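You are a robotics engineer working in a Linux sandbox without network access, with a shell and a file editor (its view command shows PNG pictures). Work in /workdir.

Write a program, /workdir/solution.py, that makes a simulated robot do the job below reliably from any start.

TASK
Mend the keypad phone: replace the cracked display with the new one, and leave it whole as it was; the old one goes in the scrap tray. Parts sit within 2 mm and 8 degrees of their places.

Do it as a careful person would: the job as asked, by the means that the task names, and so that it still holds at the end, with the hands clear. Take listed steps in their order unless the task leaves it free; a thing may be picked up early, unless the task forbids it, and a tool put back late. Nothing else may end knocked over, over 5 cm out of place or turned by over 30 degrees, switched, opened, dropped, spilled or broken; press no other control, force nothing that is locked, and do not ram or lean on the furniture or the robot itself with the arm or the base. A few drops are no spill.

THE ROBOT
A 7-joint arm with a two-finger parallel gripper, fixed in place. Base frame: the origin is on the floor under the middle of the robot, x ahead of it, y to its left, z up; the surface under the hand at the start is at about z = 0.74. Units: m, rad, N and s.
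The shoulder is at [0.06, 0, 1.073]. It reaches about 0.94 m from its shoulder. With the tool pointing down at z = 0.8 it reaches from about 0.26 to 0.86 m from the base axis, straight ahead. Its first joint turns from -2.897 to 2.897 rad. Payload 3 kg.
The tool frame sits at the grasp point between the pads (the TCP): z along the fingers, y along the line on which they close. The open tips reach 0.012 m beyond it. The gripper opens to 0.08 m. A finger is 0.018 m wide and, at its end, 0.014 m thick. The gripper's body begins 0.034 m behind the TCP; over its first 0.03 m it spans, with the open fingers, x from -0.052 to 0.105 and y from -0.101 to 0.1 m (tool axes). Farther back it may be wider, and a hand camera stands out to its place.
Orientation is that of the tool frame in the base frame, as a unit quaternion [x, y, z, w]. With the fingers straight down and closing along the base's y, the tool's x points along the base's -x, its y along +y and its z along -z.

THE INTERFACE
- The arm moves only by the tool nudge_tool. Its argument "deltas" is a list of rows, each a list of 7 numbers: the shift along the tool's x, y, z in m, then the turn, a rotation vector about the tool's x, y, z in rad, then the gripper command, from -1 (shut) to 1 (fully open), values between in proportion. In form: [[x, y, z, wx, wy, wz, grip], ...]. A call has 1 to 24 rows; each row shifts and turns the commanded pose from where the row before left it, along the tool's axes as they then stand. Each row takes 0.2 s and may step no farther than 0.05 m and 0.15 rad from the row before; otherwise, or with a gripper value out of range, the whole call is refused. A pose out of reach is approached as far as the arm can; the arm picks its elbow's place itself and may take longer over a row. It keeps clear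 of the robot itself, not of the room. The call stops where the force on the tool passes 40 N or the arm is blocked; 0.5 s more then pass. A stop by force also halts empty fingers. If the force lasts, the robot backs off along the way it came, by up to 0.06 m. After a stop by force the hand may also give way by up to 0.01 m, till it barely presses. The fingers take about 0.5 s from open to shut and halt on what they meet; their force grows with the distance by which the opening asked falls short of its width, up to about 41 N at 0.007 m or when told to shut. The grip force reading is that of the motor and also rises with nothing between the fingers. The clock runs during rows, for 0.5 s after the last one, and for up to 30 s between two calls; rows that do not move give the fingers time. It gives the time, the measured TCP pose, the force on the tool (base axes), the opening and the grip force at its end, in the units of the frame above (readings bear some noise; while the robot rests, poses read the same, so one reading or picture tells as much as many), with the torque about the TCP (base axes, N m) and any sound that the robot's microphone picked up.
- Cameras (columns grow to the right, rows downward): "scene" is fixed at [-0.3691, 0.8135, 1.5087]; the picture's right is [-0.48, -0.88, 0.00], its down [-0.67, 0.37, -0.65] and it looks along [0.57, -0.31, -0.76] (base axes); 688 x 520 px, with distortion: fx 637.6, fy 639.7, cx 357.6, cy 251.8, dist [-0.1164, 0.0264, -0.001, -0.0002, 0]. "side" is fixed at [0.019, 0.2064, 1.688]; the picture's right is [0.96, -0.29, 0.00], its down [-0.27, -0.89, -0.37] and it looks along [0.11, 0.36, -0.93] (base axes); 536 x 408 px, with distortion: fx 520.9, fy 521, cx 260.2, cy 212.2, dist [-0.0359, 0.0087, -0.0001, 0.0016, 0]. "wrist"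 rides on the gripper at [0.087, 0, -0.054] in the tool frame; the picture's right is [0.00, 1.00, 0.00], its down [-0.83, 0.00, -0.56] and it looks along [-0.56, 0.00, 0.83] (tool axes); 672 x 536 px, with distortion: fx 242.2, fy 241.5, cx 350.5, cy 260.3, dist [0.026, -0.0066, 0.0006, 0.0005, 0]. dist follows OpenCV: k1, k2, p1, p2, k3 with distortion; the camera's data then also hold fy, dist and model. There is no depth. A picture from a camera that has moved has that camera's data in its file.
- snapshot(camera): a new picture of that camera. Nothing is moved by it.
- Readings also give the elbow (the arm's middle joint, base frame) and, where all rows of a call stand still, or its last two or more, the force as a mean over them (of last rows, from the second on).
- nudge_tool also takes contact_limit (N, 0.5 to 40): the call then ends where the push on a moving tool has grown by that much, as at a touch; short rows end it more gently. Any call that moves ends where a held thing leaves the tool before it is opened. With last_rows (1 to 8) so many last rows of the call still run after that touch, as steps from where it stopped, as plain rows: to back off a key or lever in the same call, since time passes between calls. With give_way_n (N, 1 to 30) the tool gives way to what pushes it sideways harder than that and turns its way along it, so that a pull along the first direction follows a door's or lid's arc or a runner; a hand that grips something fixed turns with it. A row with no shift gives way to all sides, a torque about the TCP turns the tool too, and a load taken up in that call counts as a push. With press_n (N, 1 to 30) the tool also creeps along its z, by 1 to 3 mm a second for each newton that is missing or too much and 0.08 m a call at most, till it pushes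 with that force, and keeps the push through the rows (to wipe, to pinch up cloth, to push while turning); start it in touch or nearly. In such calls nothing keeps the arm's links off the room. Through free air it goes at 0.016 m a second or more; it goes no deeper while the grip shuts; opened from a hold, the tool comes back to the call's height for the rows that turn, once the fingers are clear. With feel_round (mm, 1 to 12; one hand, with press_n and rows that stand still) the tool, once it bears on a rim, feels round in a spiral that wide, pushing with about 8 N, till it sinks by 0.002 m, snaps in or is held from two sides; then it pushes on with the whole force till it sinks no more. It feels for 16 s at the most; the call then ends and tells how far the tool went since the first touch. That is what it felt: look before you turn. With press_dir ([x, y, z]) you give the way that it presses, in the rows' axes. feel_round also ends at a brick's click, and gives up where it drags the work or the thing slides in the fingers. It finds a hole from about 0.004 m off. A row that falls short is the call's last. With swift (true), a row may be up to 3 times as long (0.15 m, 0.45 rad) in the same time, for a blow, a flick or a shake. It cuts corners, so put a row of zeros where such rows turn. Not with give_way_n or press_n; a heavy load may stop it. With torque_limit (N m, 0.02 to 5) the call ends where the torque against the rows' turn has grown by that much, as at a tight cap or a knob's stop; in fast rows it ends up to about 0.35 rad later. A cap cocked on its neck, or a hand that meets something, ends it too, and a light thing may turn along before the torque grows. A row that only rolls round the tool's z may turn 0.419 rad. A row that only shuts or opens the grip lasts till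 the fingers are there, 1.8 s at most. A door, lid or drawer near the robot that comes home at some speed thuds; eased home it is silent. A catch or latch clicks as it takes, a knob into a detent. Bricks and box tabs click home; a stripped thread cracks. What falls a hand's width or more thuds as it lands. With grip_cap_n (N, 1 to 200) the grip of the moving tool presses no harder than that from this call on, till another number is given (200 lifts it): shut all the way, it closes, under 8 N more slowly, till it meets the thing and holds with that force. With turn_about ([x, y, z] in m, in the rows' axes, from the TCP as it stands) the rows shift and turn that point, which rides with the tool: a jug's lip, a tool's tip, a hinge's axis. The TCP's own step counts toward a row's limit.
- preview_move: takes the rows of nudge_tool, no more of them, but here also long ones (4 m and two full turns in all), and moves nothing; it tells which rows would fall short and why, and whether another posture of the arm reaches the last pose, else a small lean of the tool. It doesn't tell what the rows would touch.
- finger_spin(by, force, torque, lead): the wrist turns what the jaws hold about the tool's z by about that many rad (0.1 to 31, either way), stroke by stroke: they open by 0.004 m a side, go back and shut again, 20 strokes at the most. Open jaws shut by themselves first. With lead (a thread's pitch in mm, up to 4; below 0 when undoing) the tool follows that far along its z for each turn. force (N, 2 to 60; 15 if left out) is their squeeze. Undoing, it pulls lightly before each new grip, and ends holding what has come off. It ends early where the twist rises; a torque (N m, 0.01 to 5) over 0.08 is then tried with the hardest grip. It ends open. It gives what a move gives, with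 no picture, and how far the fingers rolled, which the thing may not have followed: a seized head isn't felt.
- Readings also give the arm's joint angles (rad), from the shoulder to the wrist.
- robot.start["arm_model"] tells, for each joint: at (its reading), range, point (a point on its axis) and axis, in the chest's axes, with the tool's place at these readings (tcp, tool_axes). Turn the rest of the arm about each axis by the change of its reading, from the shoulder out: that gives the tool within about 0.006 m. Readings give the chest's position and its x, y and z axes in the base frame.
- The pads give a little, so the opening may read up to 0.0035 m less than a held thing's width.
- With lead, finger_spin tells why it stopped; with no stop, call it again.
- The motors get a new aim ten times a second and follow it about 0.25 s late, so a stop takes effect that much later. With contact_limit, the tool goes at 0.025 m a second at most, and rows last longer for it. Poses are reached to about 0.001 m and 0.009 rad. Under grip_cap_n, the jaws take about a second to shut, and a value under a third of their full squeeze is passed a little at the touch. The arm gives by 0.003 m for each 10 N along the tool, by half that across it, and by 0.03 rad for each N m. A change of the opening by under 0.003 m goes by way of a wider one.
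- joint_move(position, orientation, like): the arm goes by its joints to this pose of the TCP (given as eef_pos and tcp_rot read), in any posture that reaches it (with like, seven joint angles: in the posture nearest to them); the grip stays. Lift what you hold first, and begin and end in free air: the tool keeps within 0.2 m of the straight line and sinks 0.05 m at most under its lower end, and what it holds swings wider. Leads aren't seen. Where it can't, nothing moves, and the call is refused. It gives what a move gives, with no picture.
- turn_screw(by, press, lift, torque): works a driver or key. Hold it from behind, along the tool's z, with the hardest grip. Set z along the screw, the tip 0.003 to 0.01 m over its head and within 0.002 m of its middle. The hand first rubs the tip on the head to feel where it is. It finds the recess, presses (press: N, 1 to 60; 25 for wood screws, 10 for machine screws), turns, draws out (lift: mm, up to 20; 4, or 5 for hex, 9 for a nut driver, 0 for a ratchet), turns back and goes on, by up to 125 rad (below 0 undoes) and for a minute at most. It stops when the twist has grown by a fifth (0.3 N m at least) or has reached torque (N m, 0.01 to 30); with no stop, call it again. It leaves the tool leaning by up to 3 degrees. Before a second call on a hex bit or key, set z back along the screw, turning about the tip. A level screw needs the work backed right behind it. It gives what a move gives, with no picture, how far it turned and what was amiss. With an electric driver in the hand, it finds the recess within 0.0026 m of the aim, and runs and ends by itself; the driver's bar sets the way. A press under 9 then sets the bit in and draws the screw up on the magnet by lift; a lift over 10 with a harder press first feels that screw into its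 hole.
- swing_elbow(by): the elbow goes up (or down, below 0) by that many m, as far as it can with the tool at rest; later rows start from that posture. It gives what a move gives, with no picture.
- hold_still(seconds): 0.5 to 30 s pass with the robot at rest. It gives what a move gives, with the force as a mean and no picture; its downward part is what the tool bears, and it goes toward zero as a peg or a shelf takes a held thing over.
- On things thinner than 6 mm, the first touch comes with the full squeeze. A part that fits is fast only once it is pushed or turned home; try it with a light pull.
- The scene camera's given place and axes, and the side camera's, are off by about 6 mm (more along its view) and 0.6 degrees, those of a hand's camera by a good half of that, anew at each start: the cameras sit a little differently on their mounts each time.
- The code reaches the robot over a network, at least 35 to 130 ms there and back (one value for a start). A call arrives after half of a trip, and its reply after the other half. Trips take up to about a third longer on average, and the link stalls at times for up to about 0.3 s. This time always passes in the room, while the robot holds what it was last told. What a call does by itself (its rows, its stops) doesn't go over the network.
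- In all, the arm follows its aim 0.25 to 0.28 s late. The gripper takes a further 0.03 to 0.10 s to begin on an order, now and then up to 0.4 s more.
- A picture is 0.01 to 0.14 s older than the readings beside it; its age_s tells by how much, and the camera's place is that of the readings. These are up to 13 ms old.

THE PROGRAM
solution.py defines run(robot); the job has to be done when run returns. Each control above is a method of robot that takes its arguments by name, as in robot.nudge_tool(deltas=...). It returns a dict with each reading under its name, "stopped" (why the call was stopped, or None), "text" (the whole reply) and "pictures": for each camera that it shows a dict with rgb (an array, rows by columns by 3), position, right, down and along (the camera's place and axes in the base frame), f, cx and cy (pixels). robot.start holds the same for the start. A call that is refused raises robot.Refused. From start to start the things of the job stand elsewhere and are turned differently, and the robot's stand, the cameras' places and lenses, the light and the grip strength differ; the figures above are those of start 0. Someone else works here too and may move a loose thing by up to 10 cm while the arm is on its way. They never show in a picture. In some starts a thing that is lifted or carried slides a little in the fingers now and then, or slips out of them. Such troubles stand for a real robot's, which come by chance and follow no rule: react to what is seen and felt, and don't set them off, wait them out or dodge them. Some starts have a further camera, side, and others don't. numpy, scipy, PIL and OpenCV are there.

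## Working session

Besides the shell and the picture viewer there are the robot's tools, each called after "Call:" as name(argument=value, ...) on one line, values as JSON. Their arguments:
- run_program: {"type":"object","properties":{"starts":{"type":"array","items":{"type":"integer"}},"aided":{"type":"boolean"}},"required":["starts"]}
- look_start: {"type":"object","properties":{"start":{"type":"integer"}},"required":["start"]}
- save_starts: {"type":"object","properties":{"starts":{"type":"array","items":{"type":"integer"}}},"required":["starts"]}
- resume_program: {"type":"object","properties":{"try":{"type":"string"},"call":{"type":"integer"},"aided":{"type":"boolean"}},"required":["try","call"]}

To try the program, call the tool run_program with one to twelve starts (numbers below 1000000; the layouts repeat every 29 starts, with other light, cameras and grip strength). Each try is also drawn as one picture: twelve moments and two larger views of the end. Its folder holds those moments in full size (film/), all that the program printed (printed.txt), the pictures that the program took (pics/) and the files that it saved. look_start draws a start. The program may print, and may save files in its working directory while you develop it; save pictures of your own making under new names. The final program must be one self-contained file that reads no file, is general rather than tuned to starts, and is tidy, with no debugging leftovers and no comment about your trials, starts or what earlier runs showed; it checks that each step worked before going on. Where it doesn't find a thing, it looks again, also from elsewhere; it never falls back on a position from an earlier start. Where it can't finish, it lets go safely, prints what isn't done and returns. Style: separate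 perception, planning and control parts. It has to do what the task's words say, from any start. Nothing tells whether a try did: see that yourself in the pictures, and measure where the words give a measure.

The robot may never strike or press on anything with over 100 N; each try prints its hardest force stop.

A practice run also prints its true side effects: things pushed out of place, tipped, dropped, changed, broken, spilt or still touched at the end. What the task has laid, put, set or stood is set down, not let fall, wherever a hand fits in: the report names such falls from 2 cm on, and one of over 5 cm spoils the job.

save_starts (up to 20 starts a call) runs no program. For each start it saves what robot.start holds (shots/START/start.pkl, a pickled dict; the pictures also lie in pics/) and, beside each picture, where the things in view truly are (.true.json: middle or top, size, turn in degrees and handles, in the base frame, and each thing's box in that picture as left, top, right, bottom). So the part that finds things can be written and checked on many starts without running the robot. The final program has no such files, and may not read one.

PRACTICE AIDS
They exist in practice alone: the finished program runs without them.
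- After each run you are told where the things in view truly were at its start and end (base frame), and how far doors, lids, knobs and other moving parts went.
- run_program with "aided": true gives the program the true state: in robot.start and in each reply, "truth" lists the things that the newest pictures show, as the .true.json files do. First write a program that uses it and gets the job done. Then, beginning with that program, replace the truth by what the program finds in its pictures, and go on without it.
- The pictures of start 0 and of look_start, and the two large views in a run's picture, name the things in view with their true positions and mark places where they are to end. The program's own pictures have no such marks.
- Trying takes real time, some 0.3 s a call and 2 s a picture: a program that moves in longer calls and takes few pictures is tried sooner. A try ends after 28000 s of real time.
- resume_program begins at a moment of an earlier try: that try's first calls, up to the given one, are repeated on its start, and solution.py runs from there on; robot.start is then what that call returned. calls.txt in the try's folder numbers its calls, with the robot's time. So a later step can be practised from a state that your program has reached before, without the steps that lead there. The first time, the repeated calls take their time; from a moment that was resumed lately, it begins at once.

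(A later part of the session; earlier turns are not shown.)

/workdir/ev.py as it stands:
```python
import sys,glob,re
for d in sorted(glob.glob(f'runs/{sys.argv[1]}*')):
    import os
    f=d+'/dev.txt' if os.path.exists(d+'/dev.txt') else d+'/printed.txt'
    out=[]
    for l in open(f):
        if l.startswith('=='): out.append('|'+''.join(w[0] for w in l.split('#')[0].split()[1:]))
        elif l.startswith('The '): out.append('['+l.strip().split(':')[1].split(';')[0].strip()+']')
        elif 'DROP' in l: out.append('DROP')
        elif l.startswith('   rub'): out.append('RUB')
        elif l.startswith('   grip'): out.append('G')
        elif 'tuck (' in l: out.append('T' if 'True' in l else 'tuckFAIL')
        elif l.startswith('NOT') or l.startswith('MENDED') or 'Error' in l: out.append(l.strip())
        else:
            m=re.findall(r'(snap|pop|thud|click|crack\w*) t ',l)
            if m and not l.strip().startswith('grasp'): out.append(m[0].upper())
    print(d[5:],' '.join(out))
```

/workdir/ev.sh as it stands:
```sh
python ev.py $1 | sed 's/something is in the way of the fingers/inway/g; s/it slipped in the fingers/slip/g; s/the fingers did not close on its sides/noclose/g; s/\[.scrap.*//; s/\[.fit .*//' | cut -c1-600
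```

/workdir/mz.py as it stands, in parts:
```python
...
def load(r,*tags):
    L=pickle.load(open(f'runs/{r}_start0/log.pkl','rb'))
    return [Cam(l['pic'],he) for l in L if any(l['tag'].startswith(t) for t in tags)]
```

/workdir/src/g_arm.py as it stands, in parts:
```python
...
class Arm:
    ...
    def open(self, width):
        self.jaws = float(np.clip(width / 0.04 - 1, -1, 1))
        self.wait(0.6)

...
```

Call:
run_program(starts=[56,57,58,59,60,61,62,63,64,65,66,67], aided=true)

```text
start 56: the program ran to its end; ended at 937 s after 368 calls; force stops 0; side effects: none; picture: runs/038_start56/film.png
truly, at the start (base frame, m): new display middle [0.542, 0.403, 0.755], turned -8.0 degrees; keypad middle [0.42, 0.472, 0.774], turned 0.0 degrees; menu rocker middle [0.42, 0.488, 0.777], turned 0.0 degrees; display frame middle [0.42, 0.524, 0.773], turned 0.0 degrees; front cover middle [0.42, 0.5, 0.774], turned 0.0 degrees; cracked display middle [0.42, 0.521, 0.772], turned 0.0 degrees; scrap top [0.561, 0.532, 0.744], turned -167.0 degrees; thumb nut middle [0.107, 0.429, 0.752], turned 180.0 degrees; nylon washer middle [0.062, 0.381, 0.755], turned 0.0 degrees; work rest middle [0.265, 0.485, 0.75], turned 0.0 degrees; thumb nut middle [0.107, 0.482, 0.752], turned 180.0 degrees; nylon washer middle [0.062, 0.447, 0.755], turned 0.0 degrees; thumb nut middle [0.107, 0.534, 0.752], turned 180.0 degrees; fittings board middle [0.05, 0.48, 0.746], turned 0.0 degrees; nylon washer middle [0.062, 0.513, 0.755], turned 0.0 degrees; corner block middle [0.002, 0.445, 0.753], turned 90.0 degrees
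truly, at the end (base frame, m): new display middle [0.496, 0.471, 0.742], turned -179.0 degrees; ear speaker middle [0.265, 0.417, 0.749], turned 0.0 degrees; keypad middle [0.225, 0.577, 0.757], turned 0.0 degrees; menu rocker middle [0.226, 0.592, 0.76], turned 0.0 degrees; display frame middle [0.265, 0.392, 0.748], turned 0.0 degrees; front cover middle [0.301, 0.54, 0.757], turned 0.0 degrees; cracked display middle [0.561, 0.532, 0.746], turned 90.0 degrees; scrap top [0.563, 0.533, 0.744], turned -167.0 degrees; work rest middle [0.265, 0.485, 0.75], turned 0.0 degrees; display rest middle [0.542, 0.403, 0.746], turned -11.0 degrees; scrap tray middle [0.563, 0.533, 0.751], turned -167.0 degrees; thumb nut middle [0.107, 0.429, 0.752], turned 180.0 degrees; keypad phone leaflet middle [0.401, 0.738, 0.873], turned 2.0 degrees; thumb nut middle [0.107, 0.482, 0.752], turned 180.0 degrees; thumb nut middle [0.107, 0.534, 0.752], turned 180.0 degrees; thumb nut middle [0.107, 0.587, 0.752], turned 180.0 degrees
 display is not to be seen') ['fit the cover', 'fit the keypad', 'fit the rocker', 'fit the frame', 'fit the speaker', 'fit the new display', 'latch the phone']
calls 368 pics 103 sim 936.9 real 1528

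start 57: the program ran to its end; ended at 473 s after 268 calls; force stops 0; side effects: none; picture: runs/038_start57/film.png
truly, at the start (base frame, m): new display middle [0.614, 0.251, 0.755], turned -41.0 degrees; keypad middle [0.56, 0.391, 0.774], turned -45.0 degrees; menu rocker middle [0.571, 0.402, 0.777], turned -45.0 degrees; display frame middle [0.597, 0.428, 0.773], turned -45.0 degrees; front cover middle [0.58, 0.41, 0.774], turned -45.0 degrees; cracked display middle [0.595, 0.425, 0.772], turned -45.0 degrees; scrap top [0.728, 0.339, 0.744], turned -45.0 degrees; display rest middle [0.614, 0.251, 0.746], turned -44.0 degrees
truly, at the end (base frame, m): new display middle [0.595, 0.425, 0.772], turned -45.0 degrees; ear speaker middle [0.412, 0.461, 0.749], turned -45.0 degrees; keypad middle [0.496, 0.603, 0.757], turned -45.0 degrees; menu rocker middle [0.507, 0.614, 0.76], turned -45.0 degrees; display frame middle [0.395, 0.444, 0.748], turned -45.0 degrees; front cover middle [0.523, 0.523, 0.757], turned -45.0 degrees; cracked display middle [0.729, 0.34, 0.746], turned -135.0 degrees; scrap top [0.73, 0.339, 0.744], turned -45.0 degrees; work rest middle [0.46, 0.509, 0.75], turned -45.0 degrees; display rest middle [0.614, 0.251, 0.746], turned -44.0 degrees; scrap tray middle [0.73, 0.339, 0.751], turned -45.0 degrees; thumb nut middle [0.308, 0.581, 0.752], turned 135.0 degrees; thumb nut middle [0.345, 0.618, 0.752], turned 135.0 degrees; keypad phone leaflet middle [0.713, 0.619, 0.873], turned -44.0 degrees; thumb nut middle [0.383, 0.656, 0.752], turned 135.0 degrees; thumb nut middle [0.42, 0.693, 0.752], turned 135.0 degrees
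MENDED
calls 268 pics 62 sim 472.7 real 791

start 58: the program ran to its end; ended at 14 s after 7 calls; force stops 0; side effects: none; picture: runs/038_start58/film.png
truly, at the start (base frame, m): new display middle [0.197, 0.468, 0.755], turned 8.0 degrees; keypad middle [0.12, 0.572, 0.774], turned 0.0 degrees; menu rocker middle [0.12, 0.588, 0.777], turned 0.0 degrees; display frame middle [0.12, 0.625, 0.773], turned 0.0 degrees; front cover middle [0.12, 0.6, 0.774], turned 0.0 degrees; cracked display middle [0.12, 0.621, 0.772], turned 0.0 degrees; scrap top [0.237, 0.643, 0.744], turned -46.0 degrees; nylon washer middle [-0.238, 0.481, 0.755], turned 0.0 degrees; corner block middle [-0.301, 0.48, 0.753], turned 0.0 degrees; thumb nut middle [-0.193, 0.529, 0.752], turned 180.0 degrees; nylon washer middle [-0.238, 0.547, 0.755], turned 0.0 degrees; corner block middle [-0.298, 0.546, 0.753], turned 90.0 degrees; thumb nut middle [-0.193, 0.582, 0.752], turned 180.0 degrees; fittings board middle [-0.25, 0.58, 0.746], turned 0.0 degrees; nylon washer middle [-0.238, 0.613, 0.755], turned 0.0 degrees; corner block middle [-0.298, 0.614, 0.753], turned 180.0 degrees
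truly, at the end (base frame, m): new display middle [0.197, 0.468, 0.755], turned 8.0 degrees; keypad middle [0.12, 0.572, 0.774], turned 0.0 degrees; menu rocker middle [0.12, 0.588, 0.777], turned 0.0 degrees; display frame middle [0.12, 0.625, 0.773], turned 0.0 degrees; front cover middle [0.12, 0.6, 0.774], turned 0.0 degrees; cracked display middle [0.12, 0.621, 0.772], turned 0.0 degrees; scrap top [0.237, 0.643, 0.744], turned -46.0 degrees; work rest middle [-0.035, 0.585, 0.75], turned 0.0 degrees; display rest middle [0.197, 0.468, 0.746], turned 5.0 degrees; thumb nut middle [-0.193, 0.529, 0.752], turned 180.0 degrees; thumb nut middle [-0.193, 0.582, 0.752], turned 180.0 degrees; thumb nut middle [-0.193, 0.634, 0.752], turned 180.0 degrees; nylon washer middle [-0.238, 0.481, 0.755], turned 0.0 degrees; nylon washer middle [-0.238, 0.547, 0.755], turned 0.0 degrees; scrap tray middle [0.237, 0.643, 0.751], turned -46.0 degrees; nylon washer middle [-0.238, 0.613, 0.755], turned 0.0 degrees
ot get to where it was sent') ['scrap the old display', 'fit the cover', 'fit the keypad', 'fit the rocker', 'fit the frame', 'fit the speaker', 'fit the new display']
calls 7 pics 0 sim 13.6 real 19

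start 59: the program ran to its end; ended at 933 s after 333 calls; force stops 0; side effects: none; picture: runs/038_start59/film.png
truly, at the start (base frame, m): new display middle [0.32, -0.545, 0.755], turned -98.0 degrees; keypad middle [0.422, -0.42, 0.774], turned -90.0 degrees; menu rocker middle [0.438, -0.42, 0.777], turned -90.0 degrees; display frame middle [0.475, -0.42, 0.773], turned -90.0 degrees; front cover middle [0.45, -0.42, 0.774], turned -90.0 degrees; cracked display middle [0.471, -0.42, 0.772], turned -90.0 degrees; scrap top [0.505, -0.575, 0.744], turned -90.0 degrees; display rest middle [0.32, -0.545, 0.746], turned -101.0 degrees
truly, at the end (base frame, m): new display middle [0.419, -0.501, 0.742], turned 96.0 degrees; ear speaker middle [0.367, -0.265, 0.749], turned -90.0 degrees; keypad middle [0.528, -0.225, 0.757], turned -90.0 degrees; menu rocker middle [0.543, -0.224, 0.76], turned -90.0 degrees; display frame middle [0.342, -0.265, 0.748], turned -90.0 degrees; front cover middle [0.491, -0.3, 0.757], turned -90.0 degrees; cracked display middle [0.505, -0.575, 0.746], turned 0.0 degrees; scrap top [0.505, -0.575, 0.744], turned -90.0 degrees; work rest middle [0.435, -0.265, 0.75], turned -90.0 degrees; display rest middle [0.32, -0.545, 0.746], turned -101.0 degrees; scrap tray middle [0.505, -0.575, 0.751], turned -90.0 degrees; thumb nut middle [0.379, -0.107, 0.752], turned 90.0 degrees; thumb nut middle [0.432, -0.107, 0.752], turned 90.0 degrees; thumb nut middle [0.484, -0.107, 0.752], turned 90.0 degrees; keypad phone leaflet middle [0.7, -0.433, 0.873], turned -90.0 degrees; thumb nut middle [0.537, -0.107, 0.752], turned 90.0 degrees
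 display is not to be seen') ['fit the cover', 'fit the keypad', 'fit the rocker', 'fit the frame', 'fit the speaker', 'fit the new display', 'latch the phone']
calls 333 pics 114 sim 932.9 real 1641

start 60: the program ran to its end; ended at 490 s after 280 calls; force stops 0; side effects: none; picture: runs/038_start60/film.png
truly, at the start (base frame, m): new display middle [0.457, 0.488, 0.755], turned -6.0 degrees; keypad middle [0.27, 0.522, 0.774], turned 0.0 degrees; menu rocker middle [0.27, 0.538, 0.777], turned 0.0 degrees; front cover middle [0.27, 0.55, 0.774], turned 0.0 degrees; cracked display middle [0.27, 0.571, 0.772], turned 0.0 degrees; scrap top [0.425, 0.605, 0.744], turned 0.0 degrees
truly, at the end (base frame, m): new display middle [0.27, 0.571, 0.772], turned 0.0 degrees; ear speaker middle [0.115, 0.467, 0.749], turned 0.0 degrees; keypad middle [0.075, 0.628, 0.757], turned 0.0 degrees; menu rocker middle [0.075, 0.644, 0.76], turned 0.0 degrees; display frame middle [0.115, 0.443, 0.748], turned 0.0 degrees; front cover middle [0.15, 0.592, 0.757], turned 0.0 degrees; cracked display middle [0.426, 0.604, 0.746], turned 0.0 degrees; scrap top [0.425, 0.605, 0.744], turned 0.0 degrees; work rest middle [0.115, 0.535, 0.75], turned 0.0 degrees; display rest middle [0.457, 0.488, 0.746], turned -9.0 degrees; scrap tray middle [0.425, 0.605, 0.751], turned 0.0 degrees; thumb nut middle [-0.043, 0.479, 0.752], turned 180.0 degrees; thumb nut middle [-0.043, 0.532, 0.752], turned 180.0 degrees; keypad phone leaflet middle [0.306, 0.792, 0.873], turned 2.0 degrees; thumb nut middle [-0.043, 0.584, 0.752], turned 180.0 degrees; thumb nut middle [-0.043, 0.637, 0.752], turned 180.0 degrees
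MENDED
calls 280 pics 53 sim 489.7 real 787

start 61: the program ran to its end; ended at 398 s after 242 calls; force stops 0; side effects: none; picture: runs/038_start61/film.png
truly, at the start (base frame, m): new display middle [0.656, 0.428, 0.755], turned 33.0 degrees; keypad middle [0.47, 0.472, 0.774], turned 0.0 degrees; menu rocker middle [0.47, 0.488, 0.777], turned 0.0 degrees; front cover middle [0.47, 0.5, 0.774], turned 0.0 degrees; cracked display middle [0.47, 0.521, 0.772], turned 0.0 degrees; scrap top [0.587, 0.567, 0.744], turned 173.0 degrees; nylon washer middle [0.112, 0.381, 0.755], turned 0.0 degrees; corner block middle [0.049, 0.379, 0.753], turned 0.0 degrees; nylon washer middle [0.112, 0.447, 0.755], turned 0.0 degrees; corner block middle [0.052, 0.445, 0.753], turned 90.0 degrees; thumb nut middle [0.157, 0.429, 0.752], turned 180.0 degrees; thumb nut middle [0.157, 0.482, 0.752], turned 180.0 degrees; nylon washer middle [0.112, 0.513, 0.755], turned 0.0 degrees; corner block middle [0.052, 0.514, 0.753], turned 180.0 degrees; fittings board middle [0.1, 0.48, 0.746], turned 0.0 degrees; thumb nut middle [0.157, 0.534, 0.752], turned 180.0 degrees
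truly, at the end (base frame, m): new display middle [0.471, 0.521, 0.772], turned 0.0 degrees; ear speaker middle [0.315, 0.416, 0.749], turned 0.0 degrees; keypad middle [0.275, 0.576, 0.757], turned 0.0 degrees; menu rocker middle [0.274, 0.592, 0.76], turned 0.0 degrees; display frame middle [0.315, 0.392, 0.748], turned 0.0 degrees; front cover middle [0.35, 0.54, 0.757], turned 0.0 degrees; cracked display middle [0.588, 0.568, 0.746], turned 0.0 degrees; scrap top [0.587, 0.567, 0.744], turned 173.0 degrees; work rest middle [0.315, 0.485, 0.75], turned 0.0 degrees; scrap tray middle [0.587, 0.567, 0.751], turned 173.0 degrees; display rest middle [0.656, 0.428, 0.746], turned 30.0 degrees; thumb nut middle [0.157, 0.429, 0.752], turned 180.0 degrees; keypad phone leaflet middle [0.475, 0.737, 0.873], turned -1.0 degrees; thumb nut middle [0.157, 0.482, 0.752], turned 180.0 degrees; thumb nut middle [0.157, 0.534, 0.752], turned 180.0 degrees; thumb nut middle [0.157, 0.587, 0.752], turned 180.0 degrees
MENDED
calls 242 pics 51 sim 398.1 real 626

start 62: the program ran to its end; ended at 444 s after 250 calls; force stops 0; side effects: none; picture: runs/038_start62/film.png
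truly, at the start (base frame, m): new display middle [0.69, 0.336, 0.755], turned 24.0 degrees; keypad middle [0.57, 0.422, 0.774], turned 0.0 degrees; menu rocker middle [0.57, 0.438, 0.777], turned 0.0 degrees; front cover middle [0.57, 0.45, 0.774], turned 0.0 degrees; cracked display middle [0.57, 0.471, 0.772], turned 0.0 degrees; scrap top [0.694, 0.488, 0.744], turned 114.0 degrees; corner block middle [0.149, 0.53, 0.753], turned -90.0 degrees; corner block middle [0.152, 0.464, 0.753], turned 180.0 degrees; nylon washer middle [0.212, 0.529, 0.755], turned 0.0 degrees; nylon washer middle [0.212, 0.463, 0.755], turned 0.0 degrees; thumb nut middle [0.257, 0.484, 0.752], turned 180.0 degrees; corner block middle [0.152, 0.396, 0.753], turned 90.0 degrees; thumb nut middle [0.257, 0.537, 0.752], turned 180.0 degrees; nylon washer middle [0.212, 0.397, 0.755], turned 0.0 degrees; fittings board middle [0.2, 0.43, 0.746], turned 0.0 degrees; thumb nut middle [0.257, 0.432, 0.752], turned 180.0 degrees
truly, at the end (base frame, m): new display middle [0.57, 0.471, 0.772], turned 0.0 degrees; ear speaker middle [0.415, 0.367, 0.749], turned 0.0 degrees; keypad middle [0.374, 0.527, 0.757], turned 0.0 degrees; menu rocker middle [0.374, 0.543, 0.76], turned 0.0 degrees; display frame middle [0.415, 0.342, 0.748], turned 0.0 degrees; front cover middle [0.45, 0.49, 0.757], turned 0.0 degrees; cracked display middle [0.685, 0.48, 0.746], turned 2.0 degrees; scrap top [0.696, 0.488, 0.744], turned 115.0 degrees; work rest middle [0.415, 0.435, 0.75], turned 0.0 degrees; display rest middle [0.69, 0.336, 0.746], turned 21.0 degrees; scrap tray middle [0.696, 0.488, 0.751], turned 115.0 degrees; thumb nut middle [0.257, 0.379, 0.752], turned 180.0 degrees; keypad phone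 leaflet middle [0.538, 0.689, 0.873], turned -3.0 degrees; thumb nut middle [0.257, 0.432, 0.752], turned 180.0 degrees; thumb nut middle [0.257, 0.484, 0.752], turned 180.0 degrees; thumb nut middle [0.257, 0.537, 0.752], turned 180.0 degrees
MENDED
calls 250 pics 53 sim 443.6 real 676

start 63: the program ran to its end; ended at 464 s after 264 calls; force stops 0; side effects: none; picture: runs/038_start63/film.png
truly, at the start (base frame, m): new display middle [0.702, 0.387, 0.755], turned 19.0 degrees; keypad middle [0.57, 0.422, 0.774], turned 0.0 degrees; menu rocker middle [0.57, 0.438, 0.777], turned 0.0 degrees; display frame middle [0.57, 0.475, 0.773], turned 0.0 degrees; front cover middle [0.57, 0.45, 0.774], turned 0.0 degrees; cracked display middle [0.57, 0.471, 0.772], turned 0.0 degrees; scrap top [0.725, 0.505, 0.744], turned 0.0 degrees; thumb nut middle [0.257, 0.379, 0.752], turned 180.0 degrees; nylon washer middle [0.212, 0.331, 0.755], turned 0.0 degrees; thumb nut middle [0.257, 0.432, 0.752], turned 180.0 degrees; nylon washer middle [0.212, 0.397, 0.755], turned 0.0 degrees; work rest middle [0.415, 0.435, 0.75], turned 0.0 degrees; thumb nut middle [0.257, 0.484, 0.752], turned 180.0 degrees; nylon washer middle [0.212, 0.463, 0.755], turned 0.0 degrees; fittings board middle [0.2, 0.43, 0.746], turned 0.0 degrees; corner block middle [0.149, 0.33, 0.753], turned 0.0 degrees
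truly, at the end (base frame, m): new display middle [0.57, 0.471, 0.772], turned 0.0 degrees; ear speaker middle [0.414, 0.367, 0.749], turned 0.0 degrees; keypad middle [0.374, 0.527, 0.757], turned 0.0 degrees; menu rocker middle [0.375, 0.542, 0.76], turned 0.0 degrees; display frame middle [0.414, 0.343, 0.748], turned 0.0 degrees; front cover middle [0.45, 0.49, 0.757], turned 0.0 degrees; cracked display middle [0.718, 0.499, 0.746], turned 127.0 degrees; scrap top [0.725, 0.505, 0.744], turned 0.0 degrees; work rest middle [0.415, 0.435, 0.75], turned 0.0 degrees; display rest middle [0.702, 0.387, 0.746], turned 16.0 degrees; scrap tray middle [0.725, 0.505, 0.751], turned 0.0 degrees; thumb nut middle [0.257, 0.379, 0.752], turned 180.0 degrees; thumb nut middle [0.257, 0.432, 0.752], turned 180.0 degrees; keypad phone leaflet middle [0.559, 0.696, 0.873], turned 1.0 degrees; thumb nut middle [0.257, 0.484, 0.752], turned 180.0 degrees; thumb nut middle [0.257, 0.537, 0.752], turned 180.0 degrees
MENDED
calls 264 pics 51 sim 464.4 real 701

start 64: the program ran to its end; ended at 819 s after 308 calls; force stops 0; side effects: none; picture: runs/038_start64/film.png
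truly, at the start (base frame, m): new display middle [0.666, 0.347, 0.755], turned 26.0 degrees; keypad middle [0.57, 0.422, 0.774], turned 0.0 degrees; menu rocker middle [0.57, 0.438, 0.777], turned 0.0 degrees; display frame middle [0.57, 0.475, 0.773], turned 0.0 degrees; front cover middle [0.57, 0.45, 0.774], turned 0.0 degrees; cracked display middle [0.57, 0.471, 0.772], turned 0.0 degrees; scrap top [0.725, 0.505, 0.744], turned 0.0 degrees; thumb nut middle [0.257, 0.432, 0.752], turned 180.0 degrees; thumb nut middle [0.257, 0.484, 0.752], turned 180.0 degrees; thumb nut middle [0.257, 0.379, 0.752], turned 180.0 degrees; thumb nut middle [0.257, 0.537, 0.752], turned 180.0 degrees; nylon washer middle [0.212, 0.463, 0.755], turned 0.0 degrees; work rest middle [0.415, 0.435, 0.75], turned 0.0 degrees; nylon washer middle [0.212, 0.397, 0.755], turned 0.0 degrees; nylon washer middle [0.212, 0.529, 0.755], turned 0.0 degrees; fittings board middle [0.2, 0.43, 0.746], turned 0.0 degrees
truly, at the end (base frame, m): new display middle [0.63, 0.438, 0.746], turned -167.0 degrees; ear speaker middle [0.413, 0.366, 0.749], turned 0.0 degrees; keypad middle [0.376, 0.527, 0.757], turned 0.0 degrees; menu rocker middle [0.376, 0.542, 0.76], turned 0.0 degrees; display frame middle [0.413, 0.342, 0.748], turned 0.0 degrees; front cover middle [0.449, 0.491, 0.757], turned 0.0 degrees; cracked display middle [0.717, 0.499, 0.746], turned 128.0 degrees; scrap top [0.725, 0.505, 0.744], turned 0.0 degrees; work rest middle [0.415, 0.435, 0.75], turned 0.0 degrees; display rest middle [0.666, 0.347, 0.746], turned 23.0 degrees; scrap tray middle [0.725, 0.505, 0.751], turned 0.0 degrees; thumb nut middle [0.257, 0.379, 0.752], turned 180.0 degrees; thumb nut middle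 [0.257, 0.432, 0.752], turned 180.0 degrees; keypad phone leaflet middle [0.556, 0.693, 0.873], turned -1.0 degrees; thumb nut middle [0.257, 0.484, 0.752], turned 180.0 degrees; thumb nut middle [0.257, 0.537, 0.752], turned 180.0 degrees
w display is not to be seen') ['fit the cover', 'fit the keypad', 'fit the rocker', 'fit the frame', 'fit the speaker', 'fit the new display', 'latch the phone']
calls 308 pics 98 sim 819.0 real 1397

start 65: the program ran to its end; ended at 507 s after 277 calls; force stops 0; side effects: none; picture: runs/038_start65/film.png
truly, at the start (base frame, m): new display middle [0.664, 0.336, 0.755], turned -5.0 degrees; keypad middle [0.52, 0.422, 0.774], turned 0.0 degrees; menu rocker middle [0.52, 0.438, 0.777], turned 0.0 degrees; display frame middle [0.52, 0.474, 0.773], turned 0.0 degrees; front cover middle [0.52, 0.45, 0.774], turned 0.0 degrees; cracked display middle [0.52, 0.471, 0.772], turned 0.0 degrees; scrap top [0.675, 0.505, 0.744], turned 0.0 degrees; display rest middle [0.664, 0.336, 0.746], turned -8.0 degrees
truly, at the end (base frame, m): new display middle [0.521, 0.47, 0.772], turned 0.0 degrees; ear speaker middle [0.365, 0.367, 0.749], turned 0.0 degrees; keypad middle [0.324, 0.527, 0.757], turned 0.0 degrees; menu rocker middle [0.324, 0.542, 0.76], turned 0.0 degrees; display frame middle [0.365, 0.343, 0.748], turned 0.0 degrees; front cover middle [0.4, 0.49, 0.757], turned 0.0 degrees; cracked display middle [0.668, 0.5, 0.746], turned 90.0 degrees; scrap top [0.676, 0.506, 0.744], turned 0.0 degrees; work rest middle [0.365, 0.435, 0.75], turned 0.0 degrees; display rest middle [0.664, 0.336, 0.746], turned -8.0 degrees; scrap tray middle [0.676, 0.506, 0.751], turned 0.0 degrees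; thumb nut middle [0.207, 0.379, 0.752], turned 180.0 degrees; keypad phone leaflet middle [0.51, 0.689, 0.873], turned 1.0 degrees; thumb nut middle [0.207, 0.432, 0.752], turned 180.0 degrees; thumb nut middle [0.207, 0.484, 0.752], turned 180.0 degrees; thumb nut middle [0.207, 0.537, 0.752], turned 180.0 degrees
MENDED
calls 277 pics 62 sim 507.1 real 786

start 66: the program ran to its end; ended at 511 s after 283 calls; force stops 0; side effects: none; picture: runs/038_start66/film.png
truly, at the start (base frame, m): new display middle [0.665, 0.418, 0.755], turned 13.0 degrees; keypad middle [0.52, 0.472, 0.774], turned 0.0 degrees; menu rocker middle [0.52, 0.488, 0.777], turned 0.0 degrees; display frame middle [0.52, 0.524, 0.773], turned 0.0 degrees; front cover middle [0.52, 0.5, 0.774], turned 0.0 degrees; cracked display middle [0.52, 0.521, 0.772], turned 0.0 degrees; scrap top [0.675, 0.555, 0.744], turned 0.0 degrees; work rest middle [0.365, 0.485, 0.75], turned 0.0 degrees; thumb nut middle [0.207, 0.429, 0.752], turned 180.0 degrees; thumb nut middle [0.207, 0.482, 0.752], turned 180.0 degrees; nylon washer middle [0.162, 0.381, 0.755], turned 0.0 degrees; nylon washer middle [0.162, 0.447, 0.755], turned 0.0 degrees; thumb nut middle [0.207, 0.534, 0.752], turned 180.0 degrees; fittings board middle [0.15, 0.48, 0.746], turned 0.0 degrees; corner block middle [0.099, 0.379, 0.753], turned 0.0 degrees; thumb nut middle [0.207, 0.587, 0.752], turned 180.0 degrees
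truly, at the end (base frame, m): new display middle [0.521, 0.521, 0.772], turned 0.0 degrees; ear speaker middle [0.365, 0.416, 0.749], turned 0.0 degrees; keypad middle [0.324, 0.576, 0.757], turned 0.0 degrees; menu rocker middle [0.324, 0.592, 0.76], turned 0.0 degrees; display frame middle [0.365, 0.392, 0.748], turned 0.0 degrees; front cover middle [0.4, 0.539, 0.757], turned 0.0 degrees; cracked display middle [0.667, 0.547, 0.746], turned 132.0 degrees; scrap top [0.676, 0.555, 0.744], turned 0.0 degrees; work rest middle [0.365, 0.485, 0.75], turned 0.0 degrees; display rest middle [0.665, 0.418, 0.746], turned 10.0 degrees; scrap tray middle [0.676, 0.555, 0.751], turned 0.0 degrees; thumb nut middle [0.207, 0.429, 0.752], turned 180.0 degrees; thumb nut middle [0.207, 0.482, 0.752], turned 180.0 degrees; keypad phone leaflet middle [0.482, 0.743, 0.873], turned -1.0 degrees; thumb nut middle [0.207, 0.534, 0.752], turned 180.0 degrees; thumb nut middle [0.207, 0.587, 0.752], turned 180.0 degrees
MENDED
calls 283 pics 57 sim 510.5 real 771

start 67: the program ran to its end; ended at 463 s after 256 calls; force stops 0; side effects: none; picture: runs/038_start67/film.png
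truly, at the start (base frame, m): new display middle [0.643, 0.42, 0.755], turned 14.0 degrees; keypad middle [0.52, 0.522, 0.774], turned 0.0 degrees; menu rocker middle [0.52, 0.538, 0.777], turned 0.0 degrees; display frame middle [0.52, 0.575, 0.773], turned 0.0 degrees; front cover middle [0.52, 0.55, 0.774], turned 0.0 degrees; cracked display middle [0.52, 0.571, 0.772], turned 0.0 degrees; scrap top [0.675, 0.605, 0.744], turned 0.0 degrees
truly, at the end (base frame, m): new display middle [0.52, 0.571, 0.772], turned 0.0 degrees; ear speaker middle [0.364, 0.468, 0.749], turned 0.0 degrees; keypad middle [0.325, 0.627, 0.757], turned 0.0 degrees; menu rocker middle [0.325, 0.642, 0.76], turned 0.0 degrees; display frame middle [0.364, 0.444, 0.748], turned 0.0 degrees; front cover middle [0.4, 0.59, 0.757], turned 0.0 degrees; cracked display middle [0.666, 0.596, 0.746], turned -135.0 degrees; scrap top [0.675, 0.605, 0.744], turned 0.0 degrees; work rest middle [0.365, 0.535, 0.75], turned 0.0 degrees; display rest middle [0.643, 0.42, 0.746], turned 11.0 degrees; scrap tray middle [0.675, 0.605, 0.751], turned 0.0 degrees; thumb nut middle [0.207, 0.479, 0.752], turned 180.0 degrees; keypad phone leaflet middle [0.523, 0.784, 0.873], turned 1.0 degrees; thumb nut middle [0.207, 0.532, 0.752], turned 180.0 degrees; thumb nut middle [0.207, 0.584, 0.752], turned 180.0 degrees; thumb nut middle [0.207, 0.637, 0.752], turned 180.0 degrees
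MENDED
calls 256 pics 51 sim 463.0 real 733
```

```bash
cd /workdir; sh ev.sh 038; cat runs/038_start58/dev.txt | cut -c1-600; cut -c1-220 runs/038_start58/moves.txt; cat runs/038_start58/calls.txt | cut -c1-200
```

```text
038_start56 |sc POP |sc |sk |sk |sf POP |sf |sod DROP [slip] |rod |sod [inway] |rod |sod [inway] |rod |sod [inway] |rod |sod G |sod |ind DROP [slip] |rnd |ind NOT DONE Stuck('the new display is not to be seen') 
038_start57 |sc POP |sc |sk |sk |sf POP |sf |sod DROP [slip] |rod |sod [inway] |rod |sod [inway] |rod |sod [inway] |rod |sod G |sod |ind DROP [slip] |rnd |ind G [inway] |rnd |ind G |ind MENDED
038_start58 NOT DONE Mishap('the arm did not get to where it was sent') 
038_start59 |sc POP |sc |sk |sk |sf POP |sf |sod DROP [slip] |rod |sod G |sod |ind DROP [slip] |rnd |ind NOT DONE Stuck('the new display is not to be seen') 
038_start60 |sc POP |sc |sk |sk |sf POP |sf |sod DROP [slip] |rod |sod |sod |ind DROP [slip] |rnd |ind G |ind |ind MENDED
038_start61 |sc POP |sc |sk |sk |sf POP |sf |sod DROP [slip] |rod |sod |sod |ind DROP [slip] |rnd |ind G |ind MENDED
038_start62 |sc POP |sc |sk |sk |sf POP |sf |sod DROP [slip] |rod |sod G |sod |ind DROP [slip] |rnd |ind G |ind |ind MENDED
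038_start63 |sc POP |sc |sk |sk |sf POP |sf |sod DROP [slip] |rod |sod |sod |ind DROP [slip] |rnd |ind G |ind |ind MENDED
038_start64 |sc POP |sc |sk |sk |sf POP |sf |sod DROP [slip] |rod |sod G |sod |ind DROP [slip] |rnd |ind NOT DONE Stuck('the new display is not to be seen') 
038_start65 |sc POP |sc |sk |sk |sf POP |sf |sod DROP [slip] |rod |sod [inway] |rod |sod [inway] |rod |sod [inway] |rod |sod G |sod |ind DROP [slip] |rnd |ind G |ind |ind MENDED
038_start66 |sc POP |sc |sk |sk |sf POP |sf |sod DROP [slip] |rod |sod |sod |ind DROP [slip] |rnd |ind G [inway] |rnd |ind G [inway] |rnd |ind G |ind |ind MENDED
038_start67 |sc POP |sc |sk |sk |sf POP |sf |sod DROP [slip] |rod |sod G |sod |ind DROP [slip] |rnd |ind G |ind |ind MENDED
      TEXT swing_elbow 1 ['eef_pos: [-0.2002, 0.3583, 1.0649]', 'joint angles: [1.15, -0.552, 0.956, 2.395, 0.49, 1.138, 1.808]', 'elbow: [-0.0522, -0.0878, 1.3678]', 'out of reach, approached as far as the arm can: row 1']
      TEXT nudge_tool 2 ['eef_pos: [-0.0839, 0.4283, 1.065]', 'joint angles: [0.232, -1.426, 1.133, 2.272, 1.164, 1.803, 0.374]', 'elbow: [-0.2595, -0.0001, 1.152]', "out of reach, approached as far as the arm can: row 7 (row 7: the arm would meet the robot's body; short by 0.018 m and 0.087 rad)"]
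      TEXT swing_elbow 3 ['eef_pos: [-0.0841, 0.4281, 1.065]', 'joint angles: [0.234, -1.426, 1.133, 2.274, 1.164, 1.803, 0.375]', 'elbow: [-0.2557, 0.0014, 1.1536]', 'out of reach, approached as far as the arm can: row 1']
      TEXT nudge_tool 4 ['eef_pos: [0.0198, 0.4963, 1.0655]', 'joint angles: [-0.154, -1.487, 1.15, 2.129, 1.271, 1.878, -0.464]', 'elbow: [-0.2351, 0.1193, 1.1305]', "out of reach, approached as far as the arm can: row 7 (row 7: the arm would meet the robot's body; short by 0.023 m and 0.105 rad)"]
      TEXT swing_elbow 5 ['eef_pos: [0.0195, 0.4962, 1.0655]', 'joint angles: [-0.154, -1.487, 1.148, 2.129, 1.271, 1.878, -0.463]', 'elbow: [-0.2351, 0.1193, 1.1305]', 'out of reach, approached as far as the arm can: row 1']
      TEXT nudge_tool 6 ['eef_pos: [0.0195, 0.4962, 1.0655]', 'joint angles: [-0.154, -1.487, 1.15, 2.129, 1.271, 1.878, -0.463]', 'elbow: [-0.2351, 0.1193, 1.1305]', "out of reach, approached as far as the arm can: row 1 (row 1: the arm would meet the robot's body; short by 0.024 m and 0.105 rad)"]
      TEXT swing_elbow 7 ['eef_pos: [0.0195, 0.4962, 1.0655]', 'joint angles: [-0.154, -1.487, 1.15, 2.129, 1.271, 1.878, -0.463]', 'elbow: [-0.2351, 0.1193, 1.1305]', 'out of reach, approached as far as the arm can: row 1']
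NOT DONE Mishap('the arm did not get to where it was sent') ['scrap the old display', 'fit the cover', 'fit the keypad', 'fit the rocker', 'fit the frame', 'fit the speaker', 'fit the new display']
calls 7 pics 0 sim 13.6 real 19
1  1 d [0 0 0] {'by': 0.3} [-200.2  358.3 1064.9] [0.0, 1.0, 0.0, 0.0] [0.9, 0.0, 0.2] 0.0799  
2  21 d [-289.8  -52.8  124.8]  [ -83.9  428.3 1065. ] [-0.318, 0.948, -0.003, 0.0] [-0.8, 0.3, -0.2] 0.0799  
3  1 d [0 0 0] {'by': 0.3} [ -84.1  428.1 1065. ] [-0.317, 0.948, -0.002, 0.001] [-0.4, -0.1, -0.1] 0.0799  
4  15 d [-162.5  -88.   125. ]  [  19.8  496.3 1065.5] [-0.588, 0.809, 0.002, -0.002] [1.5, -0.7, 0.1] 0.0799  
5  1 d [0 0 0] {'by': 0.3} [  19.5  496.2 1065.5] [-0.588, 0.809, 0.003, -0.001] [-0.5, 0.2, -0.3] 0.0799  
6  9 d [-45.1 -49.9 125.4]  [  19.5  496.2 1065.5] [-0.588, 0.809, 0.003, -0.001] [0.8, 0.3, -0.6] 0.0799  
7  1 d [0 0 0] {'by': 0.3} [  19.5  496.2 1065.5] [-0.588, 0.809, 0.003, -0.001] [-0.6, 0.4, -0.2] 0.0799  
1 1.1 s swing_elbow
2 7.8 s nudge_tool
3 8.7 s swing_elbow
4 11.0 s nudge_tool
5 11.9 s swing_elbow
6 12.8 s nudge_tool
7 13.6 s swing_elbow
```

View /workdir/runs/038_start58/film.png

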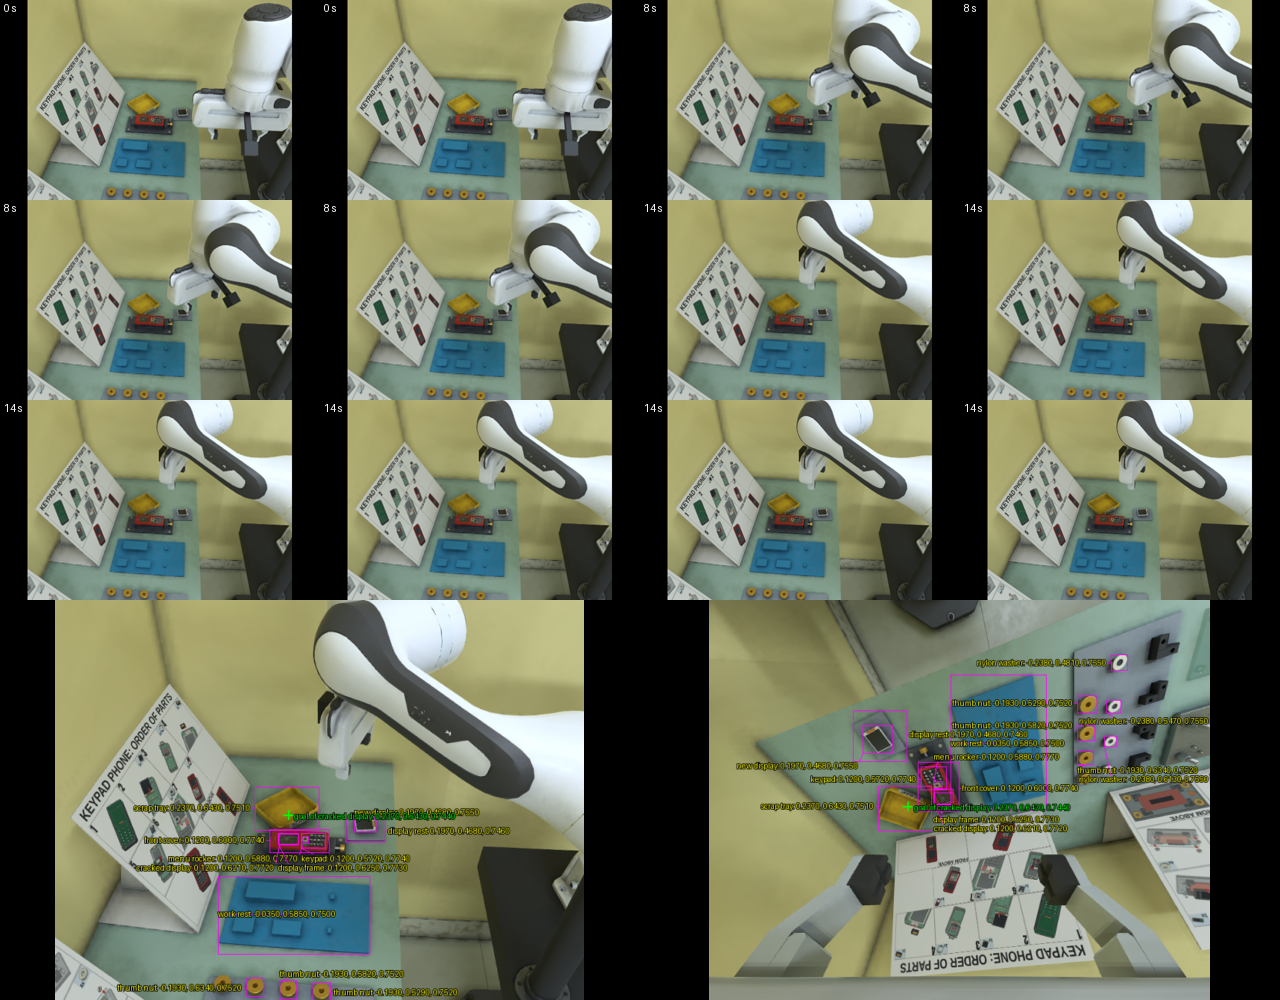

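```bash
cd /workdir && ls -t t*.py | head -12; ls runs | grep -E "^0(29|3[0-4])"; ls shots | tr '\n' ' '; for r in 029 030 032 033 034; do for d in runs/${r}_*; do echo "## $d"; cut -c1-260 $d/printed.txt | head -14; done; done 2>/dev/null | head -90
```

```text
t35.py
t34.py
t33.py
t32.py
t31.py
t30.py
t29.py
t28.py
t27.py
t26.py
t25.py
t24.py
029_start116
031_start116
031_start147
031_start175
031_start184
031_start198
031_start204
032_start116
034_start116
0 1 10 11 116 12 13 14 145 146 147 15 155 16 161 169 17 170 173 174 175 18 184 19 190 198 2 20 203 204 21 213 219 22 227 23 232 24 25 26 261 27 28 3 4 5 6 7 8 9 ## runs/029_start116
ot get to where it was sent') ['scrap the old display', 'fit the cover', 'fit the keypad', 'fit the rocker', 'fit the frame', 'fit the speaker', 'fit the new display']
calls 4 pics 1 sim 10.1 real 11

## runs/030_*
## runs/032_start116
ot get to where it was sent') ['scrap the old display', 'fit the cover', 'fit the keypad', 'fit the rocker', 'fit the frame', 'fit the speaker', 'fit the new display']
calls 7 pics 0 sim 13.6 real 13

## runs/033_*
## runs/034_start116
MENDED
calls 0 pics 0 sim 0.0 real 14
```

Call:
save_starts(starts=[58,87])

```text
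shots/58: start.pkl, pics/000_scene.true.json, pics/000_wrist.true.json, pics/000_side.true.json
shots/87: start.pkl, pics/000_scene.true.json, pics/000_wrist.true.json, pics/000_side.true.json
```

```bash
cd /workdir && cat t29.py | head -40; cut -c1-400 runs/034_start116/dev.txt | head -30; cat > t36.py <<'E'
from harness import *
for s in sorted(int(d) for d in os.listdir('shots')):
    S=pickle.load(open(f'shots/{s}/start.pkl','rb'))
    if s%29 in (0,1,2) or S['eef_pos'][0]<0.0:
        m=S['arm_model']; J=m['joints'] if 'joints' in m else m
        ch=np.array(S['chest position']); 
        pts=np.array([j['point'] for j in J])+ch
        print(s,s%29,np.round(S['eef_pos'],3),S['joint angles'],'elbow',np.round(S['elbow'],3),'wrist',np.round(pts[5],3),'side' in S['pictures'] and np.round(S['pictures']['side']['position'],2))
print(m)
E
python t36.py
```

```text
import glob,re,numpy as np,collections
ev=collections.defaultdict(list); n=collections.Counter()
for d in sorted(glob.glob('runs/0[2-3]*')):
    if d<'runs/023' or not glob.glob(d+'/dev.txt'): continue
    tag=''; bad=False; after=False
    for l in open(d+'/dev.txt'):
        if l.startswith('=='): tag=' '.join(l.split('#')[0].split()[1:]); bad=False
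        if l.startswith('   grip'): bad=True
        m=re.match(r'\s+lay \[.*?\] miss \[(.*?)\]',l)
        if m and not bad and not tag.startswith('recover'):
            v=np.array(m.group(1).split(),float); n[tag]+=1; ev[tag].append((d[5:],v[2])); after=True; continue
        m=re.match(r'\s+locate (\w+) vs guess \[(.*?)\] m ([\d.]+)',l)
        if m and after and m.group(1)!='tray':
            after=False; v=np.array(m.group(2).split(),float)
            if np.abs(v[:3]).max()>1.6: print(d[5:],tag,v.round(1),m.group(3))
for k in ev: print(k,n[k],'median %.1f'%np.median([e[1] for e in ev[k]]),[(a,b) for a,b in ev[k] if abs(b-np.median([e[1] for e in ev[k]]))>1.2])
[0.939, -0.688, 1.065, 2.4, 0.639, 1.201, 1.625]
REFUSED 1.4 1.07 -1.4 it found no way there; nothing moved
REFUSED 1.4 1.07 0 it found no way there; nothing moved
REFUSED 0.8 1.07 0 it found no way there; nothing moved
REFUSED 0.0 1.07 0 it found no way there; nothing moved
REFUSED 0.8 1.3 -1 it found no way there; nothing moved
REFUSED 0.8 1.5 -1 it found no way there; nothing moved
MENDED
calls 0 pics 0 sim 0.0 real 14Traceback (most recent call last):
  File "/workdir/t36.py", line 7, in <module>
    pts=np.array([j['point'] for j in J])+ch
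                  ~^^^^^^^^^
TypeError: string indices must be integers, not 'str'
```

```bash
cd /workdir && python - <<'E'
import pickle
S=pickle.load(open('shots/58/start.pkl','rb')); print(S['arm_model']); print([k for k in S]); print(S['text'][:1500])
E
grep -l "mast\|0\.17" t*.py
```

```text
{'at': [0.97459, -0.71122, 1.07826, 2.37539, 0.65572, 1.23308, 1.67918], 'range': [[-2.86234, 2.86234], [-1.72788, 1.72788], [-2.86234, 2.86234], [0.10472, 3.03687], [-2.86234, 2.86234], [-0.57596, 3.12414], [-3.64774, 2.07694]], 'point': [[0.06, 0.0, 0.0], [0.06, 0.0, 0.0], [-0.0558, -0.1707, 0.2394], [-0.0994, -0.1054, 0.2648], [-0.1909, 0.2708, 0.1991], [-0.1909, 0.2708, 0.1991], [-0.2004, 0.3583, 0.0921]], 'axis': [[0.0, 0.0, 1.0], [-0.8274, 0.5616, 0.0], [-0.3666, -0.5402, 0.7575], [-0.7661, -0.2868, -0.5752], [-0.1019, 0.9378, -0.3318], [-0.9941, -0.1081, -0.0001], [0.0001, -0.0004, -1.0]], 'slides': [False, False, False, False, False, False, False], 'tcp': [-0.2004, 0.3582, -0.0079], 'tool_axes': [[-1.0, 0.0, -0.0001], [0.0, 1.0, -0.0004], [0.0001, -0.0004, -1.0]]}
['stopped', 'text', 'time_s', 'eef_pos', 'tcp_rot', 'contact_force', 'ft_torque', 'opening', 'gripper_force', 'joint angles', 'elbow', 'chest position', 'chest axes', 'pictures', 'arm_model']
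time_s: 0.0
eef_pos: [-0.2004, 0.3582, 1.0649]
tcp_rot: [0.0, 1.0, 0.0, 0.0]
contact_force: [0.8, -0.1, -0.3]
ft_torque: [-0.03, 0.0, -0.02]
opening: 0.0799
gripper_force: 0.2
joint angles: [0.974, -0.712, 1.079, 2.375, 0.656, 1.232, 1.679]
elbow: [-0.0993, -0.1051, 1.3394]
chest position: [0.0, -0.0, 1.073]
chest axes: [[1.0, 0.0, 0.0], [0.0, 1.0, 0.0], [0.0, 0.0, 1.0]]
t24.py
t25.py
```

View /workdir/shots/58/pics/000_side.png

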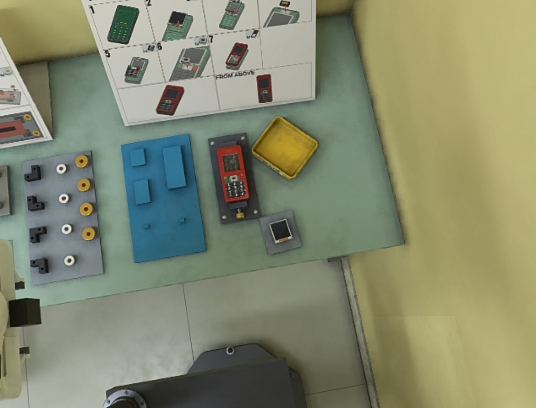

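```bash
cd /workdir && cat t24.py t25.py | head -60; ls runs/038_start58/film; python - <<'E'
import cv2,numpy as np,glob
f=sorted(glob.glob('/workdir/runs/038_start58/film/*'))
a=[cv2.imread('/workdir/shots/58/pics/000_scene.png'),cv2.imread('/workdir/shots/87/pics/000_scene.png'),cv2.imread('/workdir/shots/1/pics/000_scene.png')]
h=min(x.shape[0] for x in a); cv2.imwrite('/workdir/v/mast.png',np.hstack([x[:h] for x in a]))
E
```

```text
from harness import *
S=pickle.load(open('shots/116/start.pkl','rb'))
P=Picture(S['pictures']['side'])
def ray(u,v):
    n=cv2.undistortPoints(np.array([[[u,v]]],float),np.array([[P.focal[0],0,P.middle[0]],[0,P.focal[1],P.middle[1]],[0,0,1]]),P.dist)[0,0]
    return P.place[:3,:3]@np.r_[n,1]
def at(u,v,z):
    r=ray(u,v); return P.place[:3,3]+r*(z-P.place[2,3])/r[2]
for z in (0.70,0.74,0.78): print('foot',at(393,296,z),'base',at(432,252,z))
for z in (1.4,1.5,1.6,1.7): print('top',at(452,110,z),at(452,55,z))
ims=[]
for f in sorted(glob.glob('shots/*/start.pkl'),key=lambda f:int(f.split('/')[1])):
    S=pickle.load(open(f,'rb')); s=f.split('/')[1]
    for c in ('side','scene'):
        if c in S['pictures']:
            p=S['pictures'][c]; Q=Picture(p)
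            if Q.sees(np.array([[0.0,0.2,1.0]]))[0]:
                im=cv2.resize(np.asarray(p['rgb'])[...,::-1],(300,228)); cv2.putText(im,s+c,(5,20),0,0.6,(0,0,255),2); ims.append(im)
    print(s,S['pictures'].get('side',{}).get('position'),end='; ')
print(len(ims))
ims=ims[:30]; ims+=[ims[0]*0]*(-len(ims)%5)
cv2.imwrite('v/masts.png',np.vstack([np.hstack(ims[i:i+5]) for i in range(0,len(ims),5)]))
from harness import *
# mast axis from several outside views: print pixel ray planes
for s in (145,161,2,116):
    S=pickle.load(open(f'shots/{s}/start.pkl','rb'))
    p=S['pictures']['side']; P=Picture(p); im=cv2.resize(np.ascontiguousarray(np.asarray(p['rgb'])[...,::-1]),None,fx=1.5,fy=1.5)
    for (x,y),c in (((-0.17,0.17),(0,0,255)),((-0.1,0.15),(0,255,0)),((-0.06,0.15),(255,0,0)),((0.06,0),(0,255,255))):
        uv=P.project(np.array([(x,y,z) for z in np.arange(0.74,1.6,0.1)]))*1.5
        for u in uv: cv2.circle(im,(int(u[0]),int(u[1])),2,c,-1)
    cv2.imwrite(f'v/m{s}.png',cv2.resize(im,(800,610)))
I=[cv2.imread(f'v/m{s}.png') for s in (145,161,2,116)]
cv2.imwrite('v/mast2.png',np.vstack([np.hstack(I[:2]),np.hstack(I[2:])]))
00_0s.png
01_0s.png
02_8s.png
03_8s.png
04_8s.png
05_8s.png
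06_14s.png
07_14s.png
08_14s.png
09_14s.png
10_14s.png
11_14s.png
```

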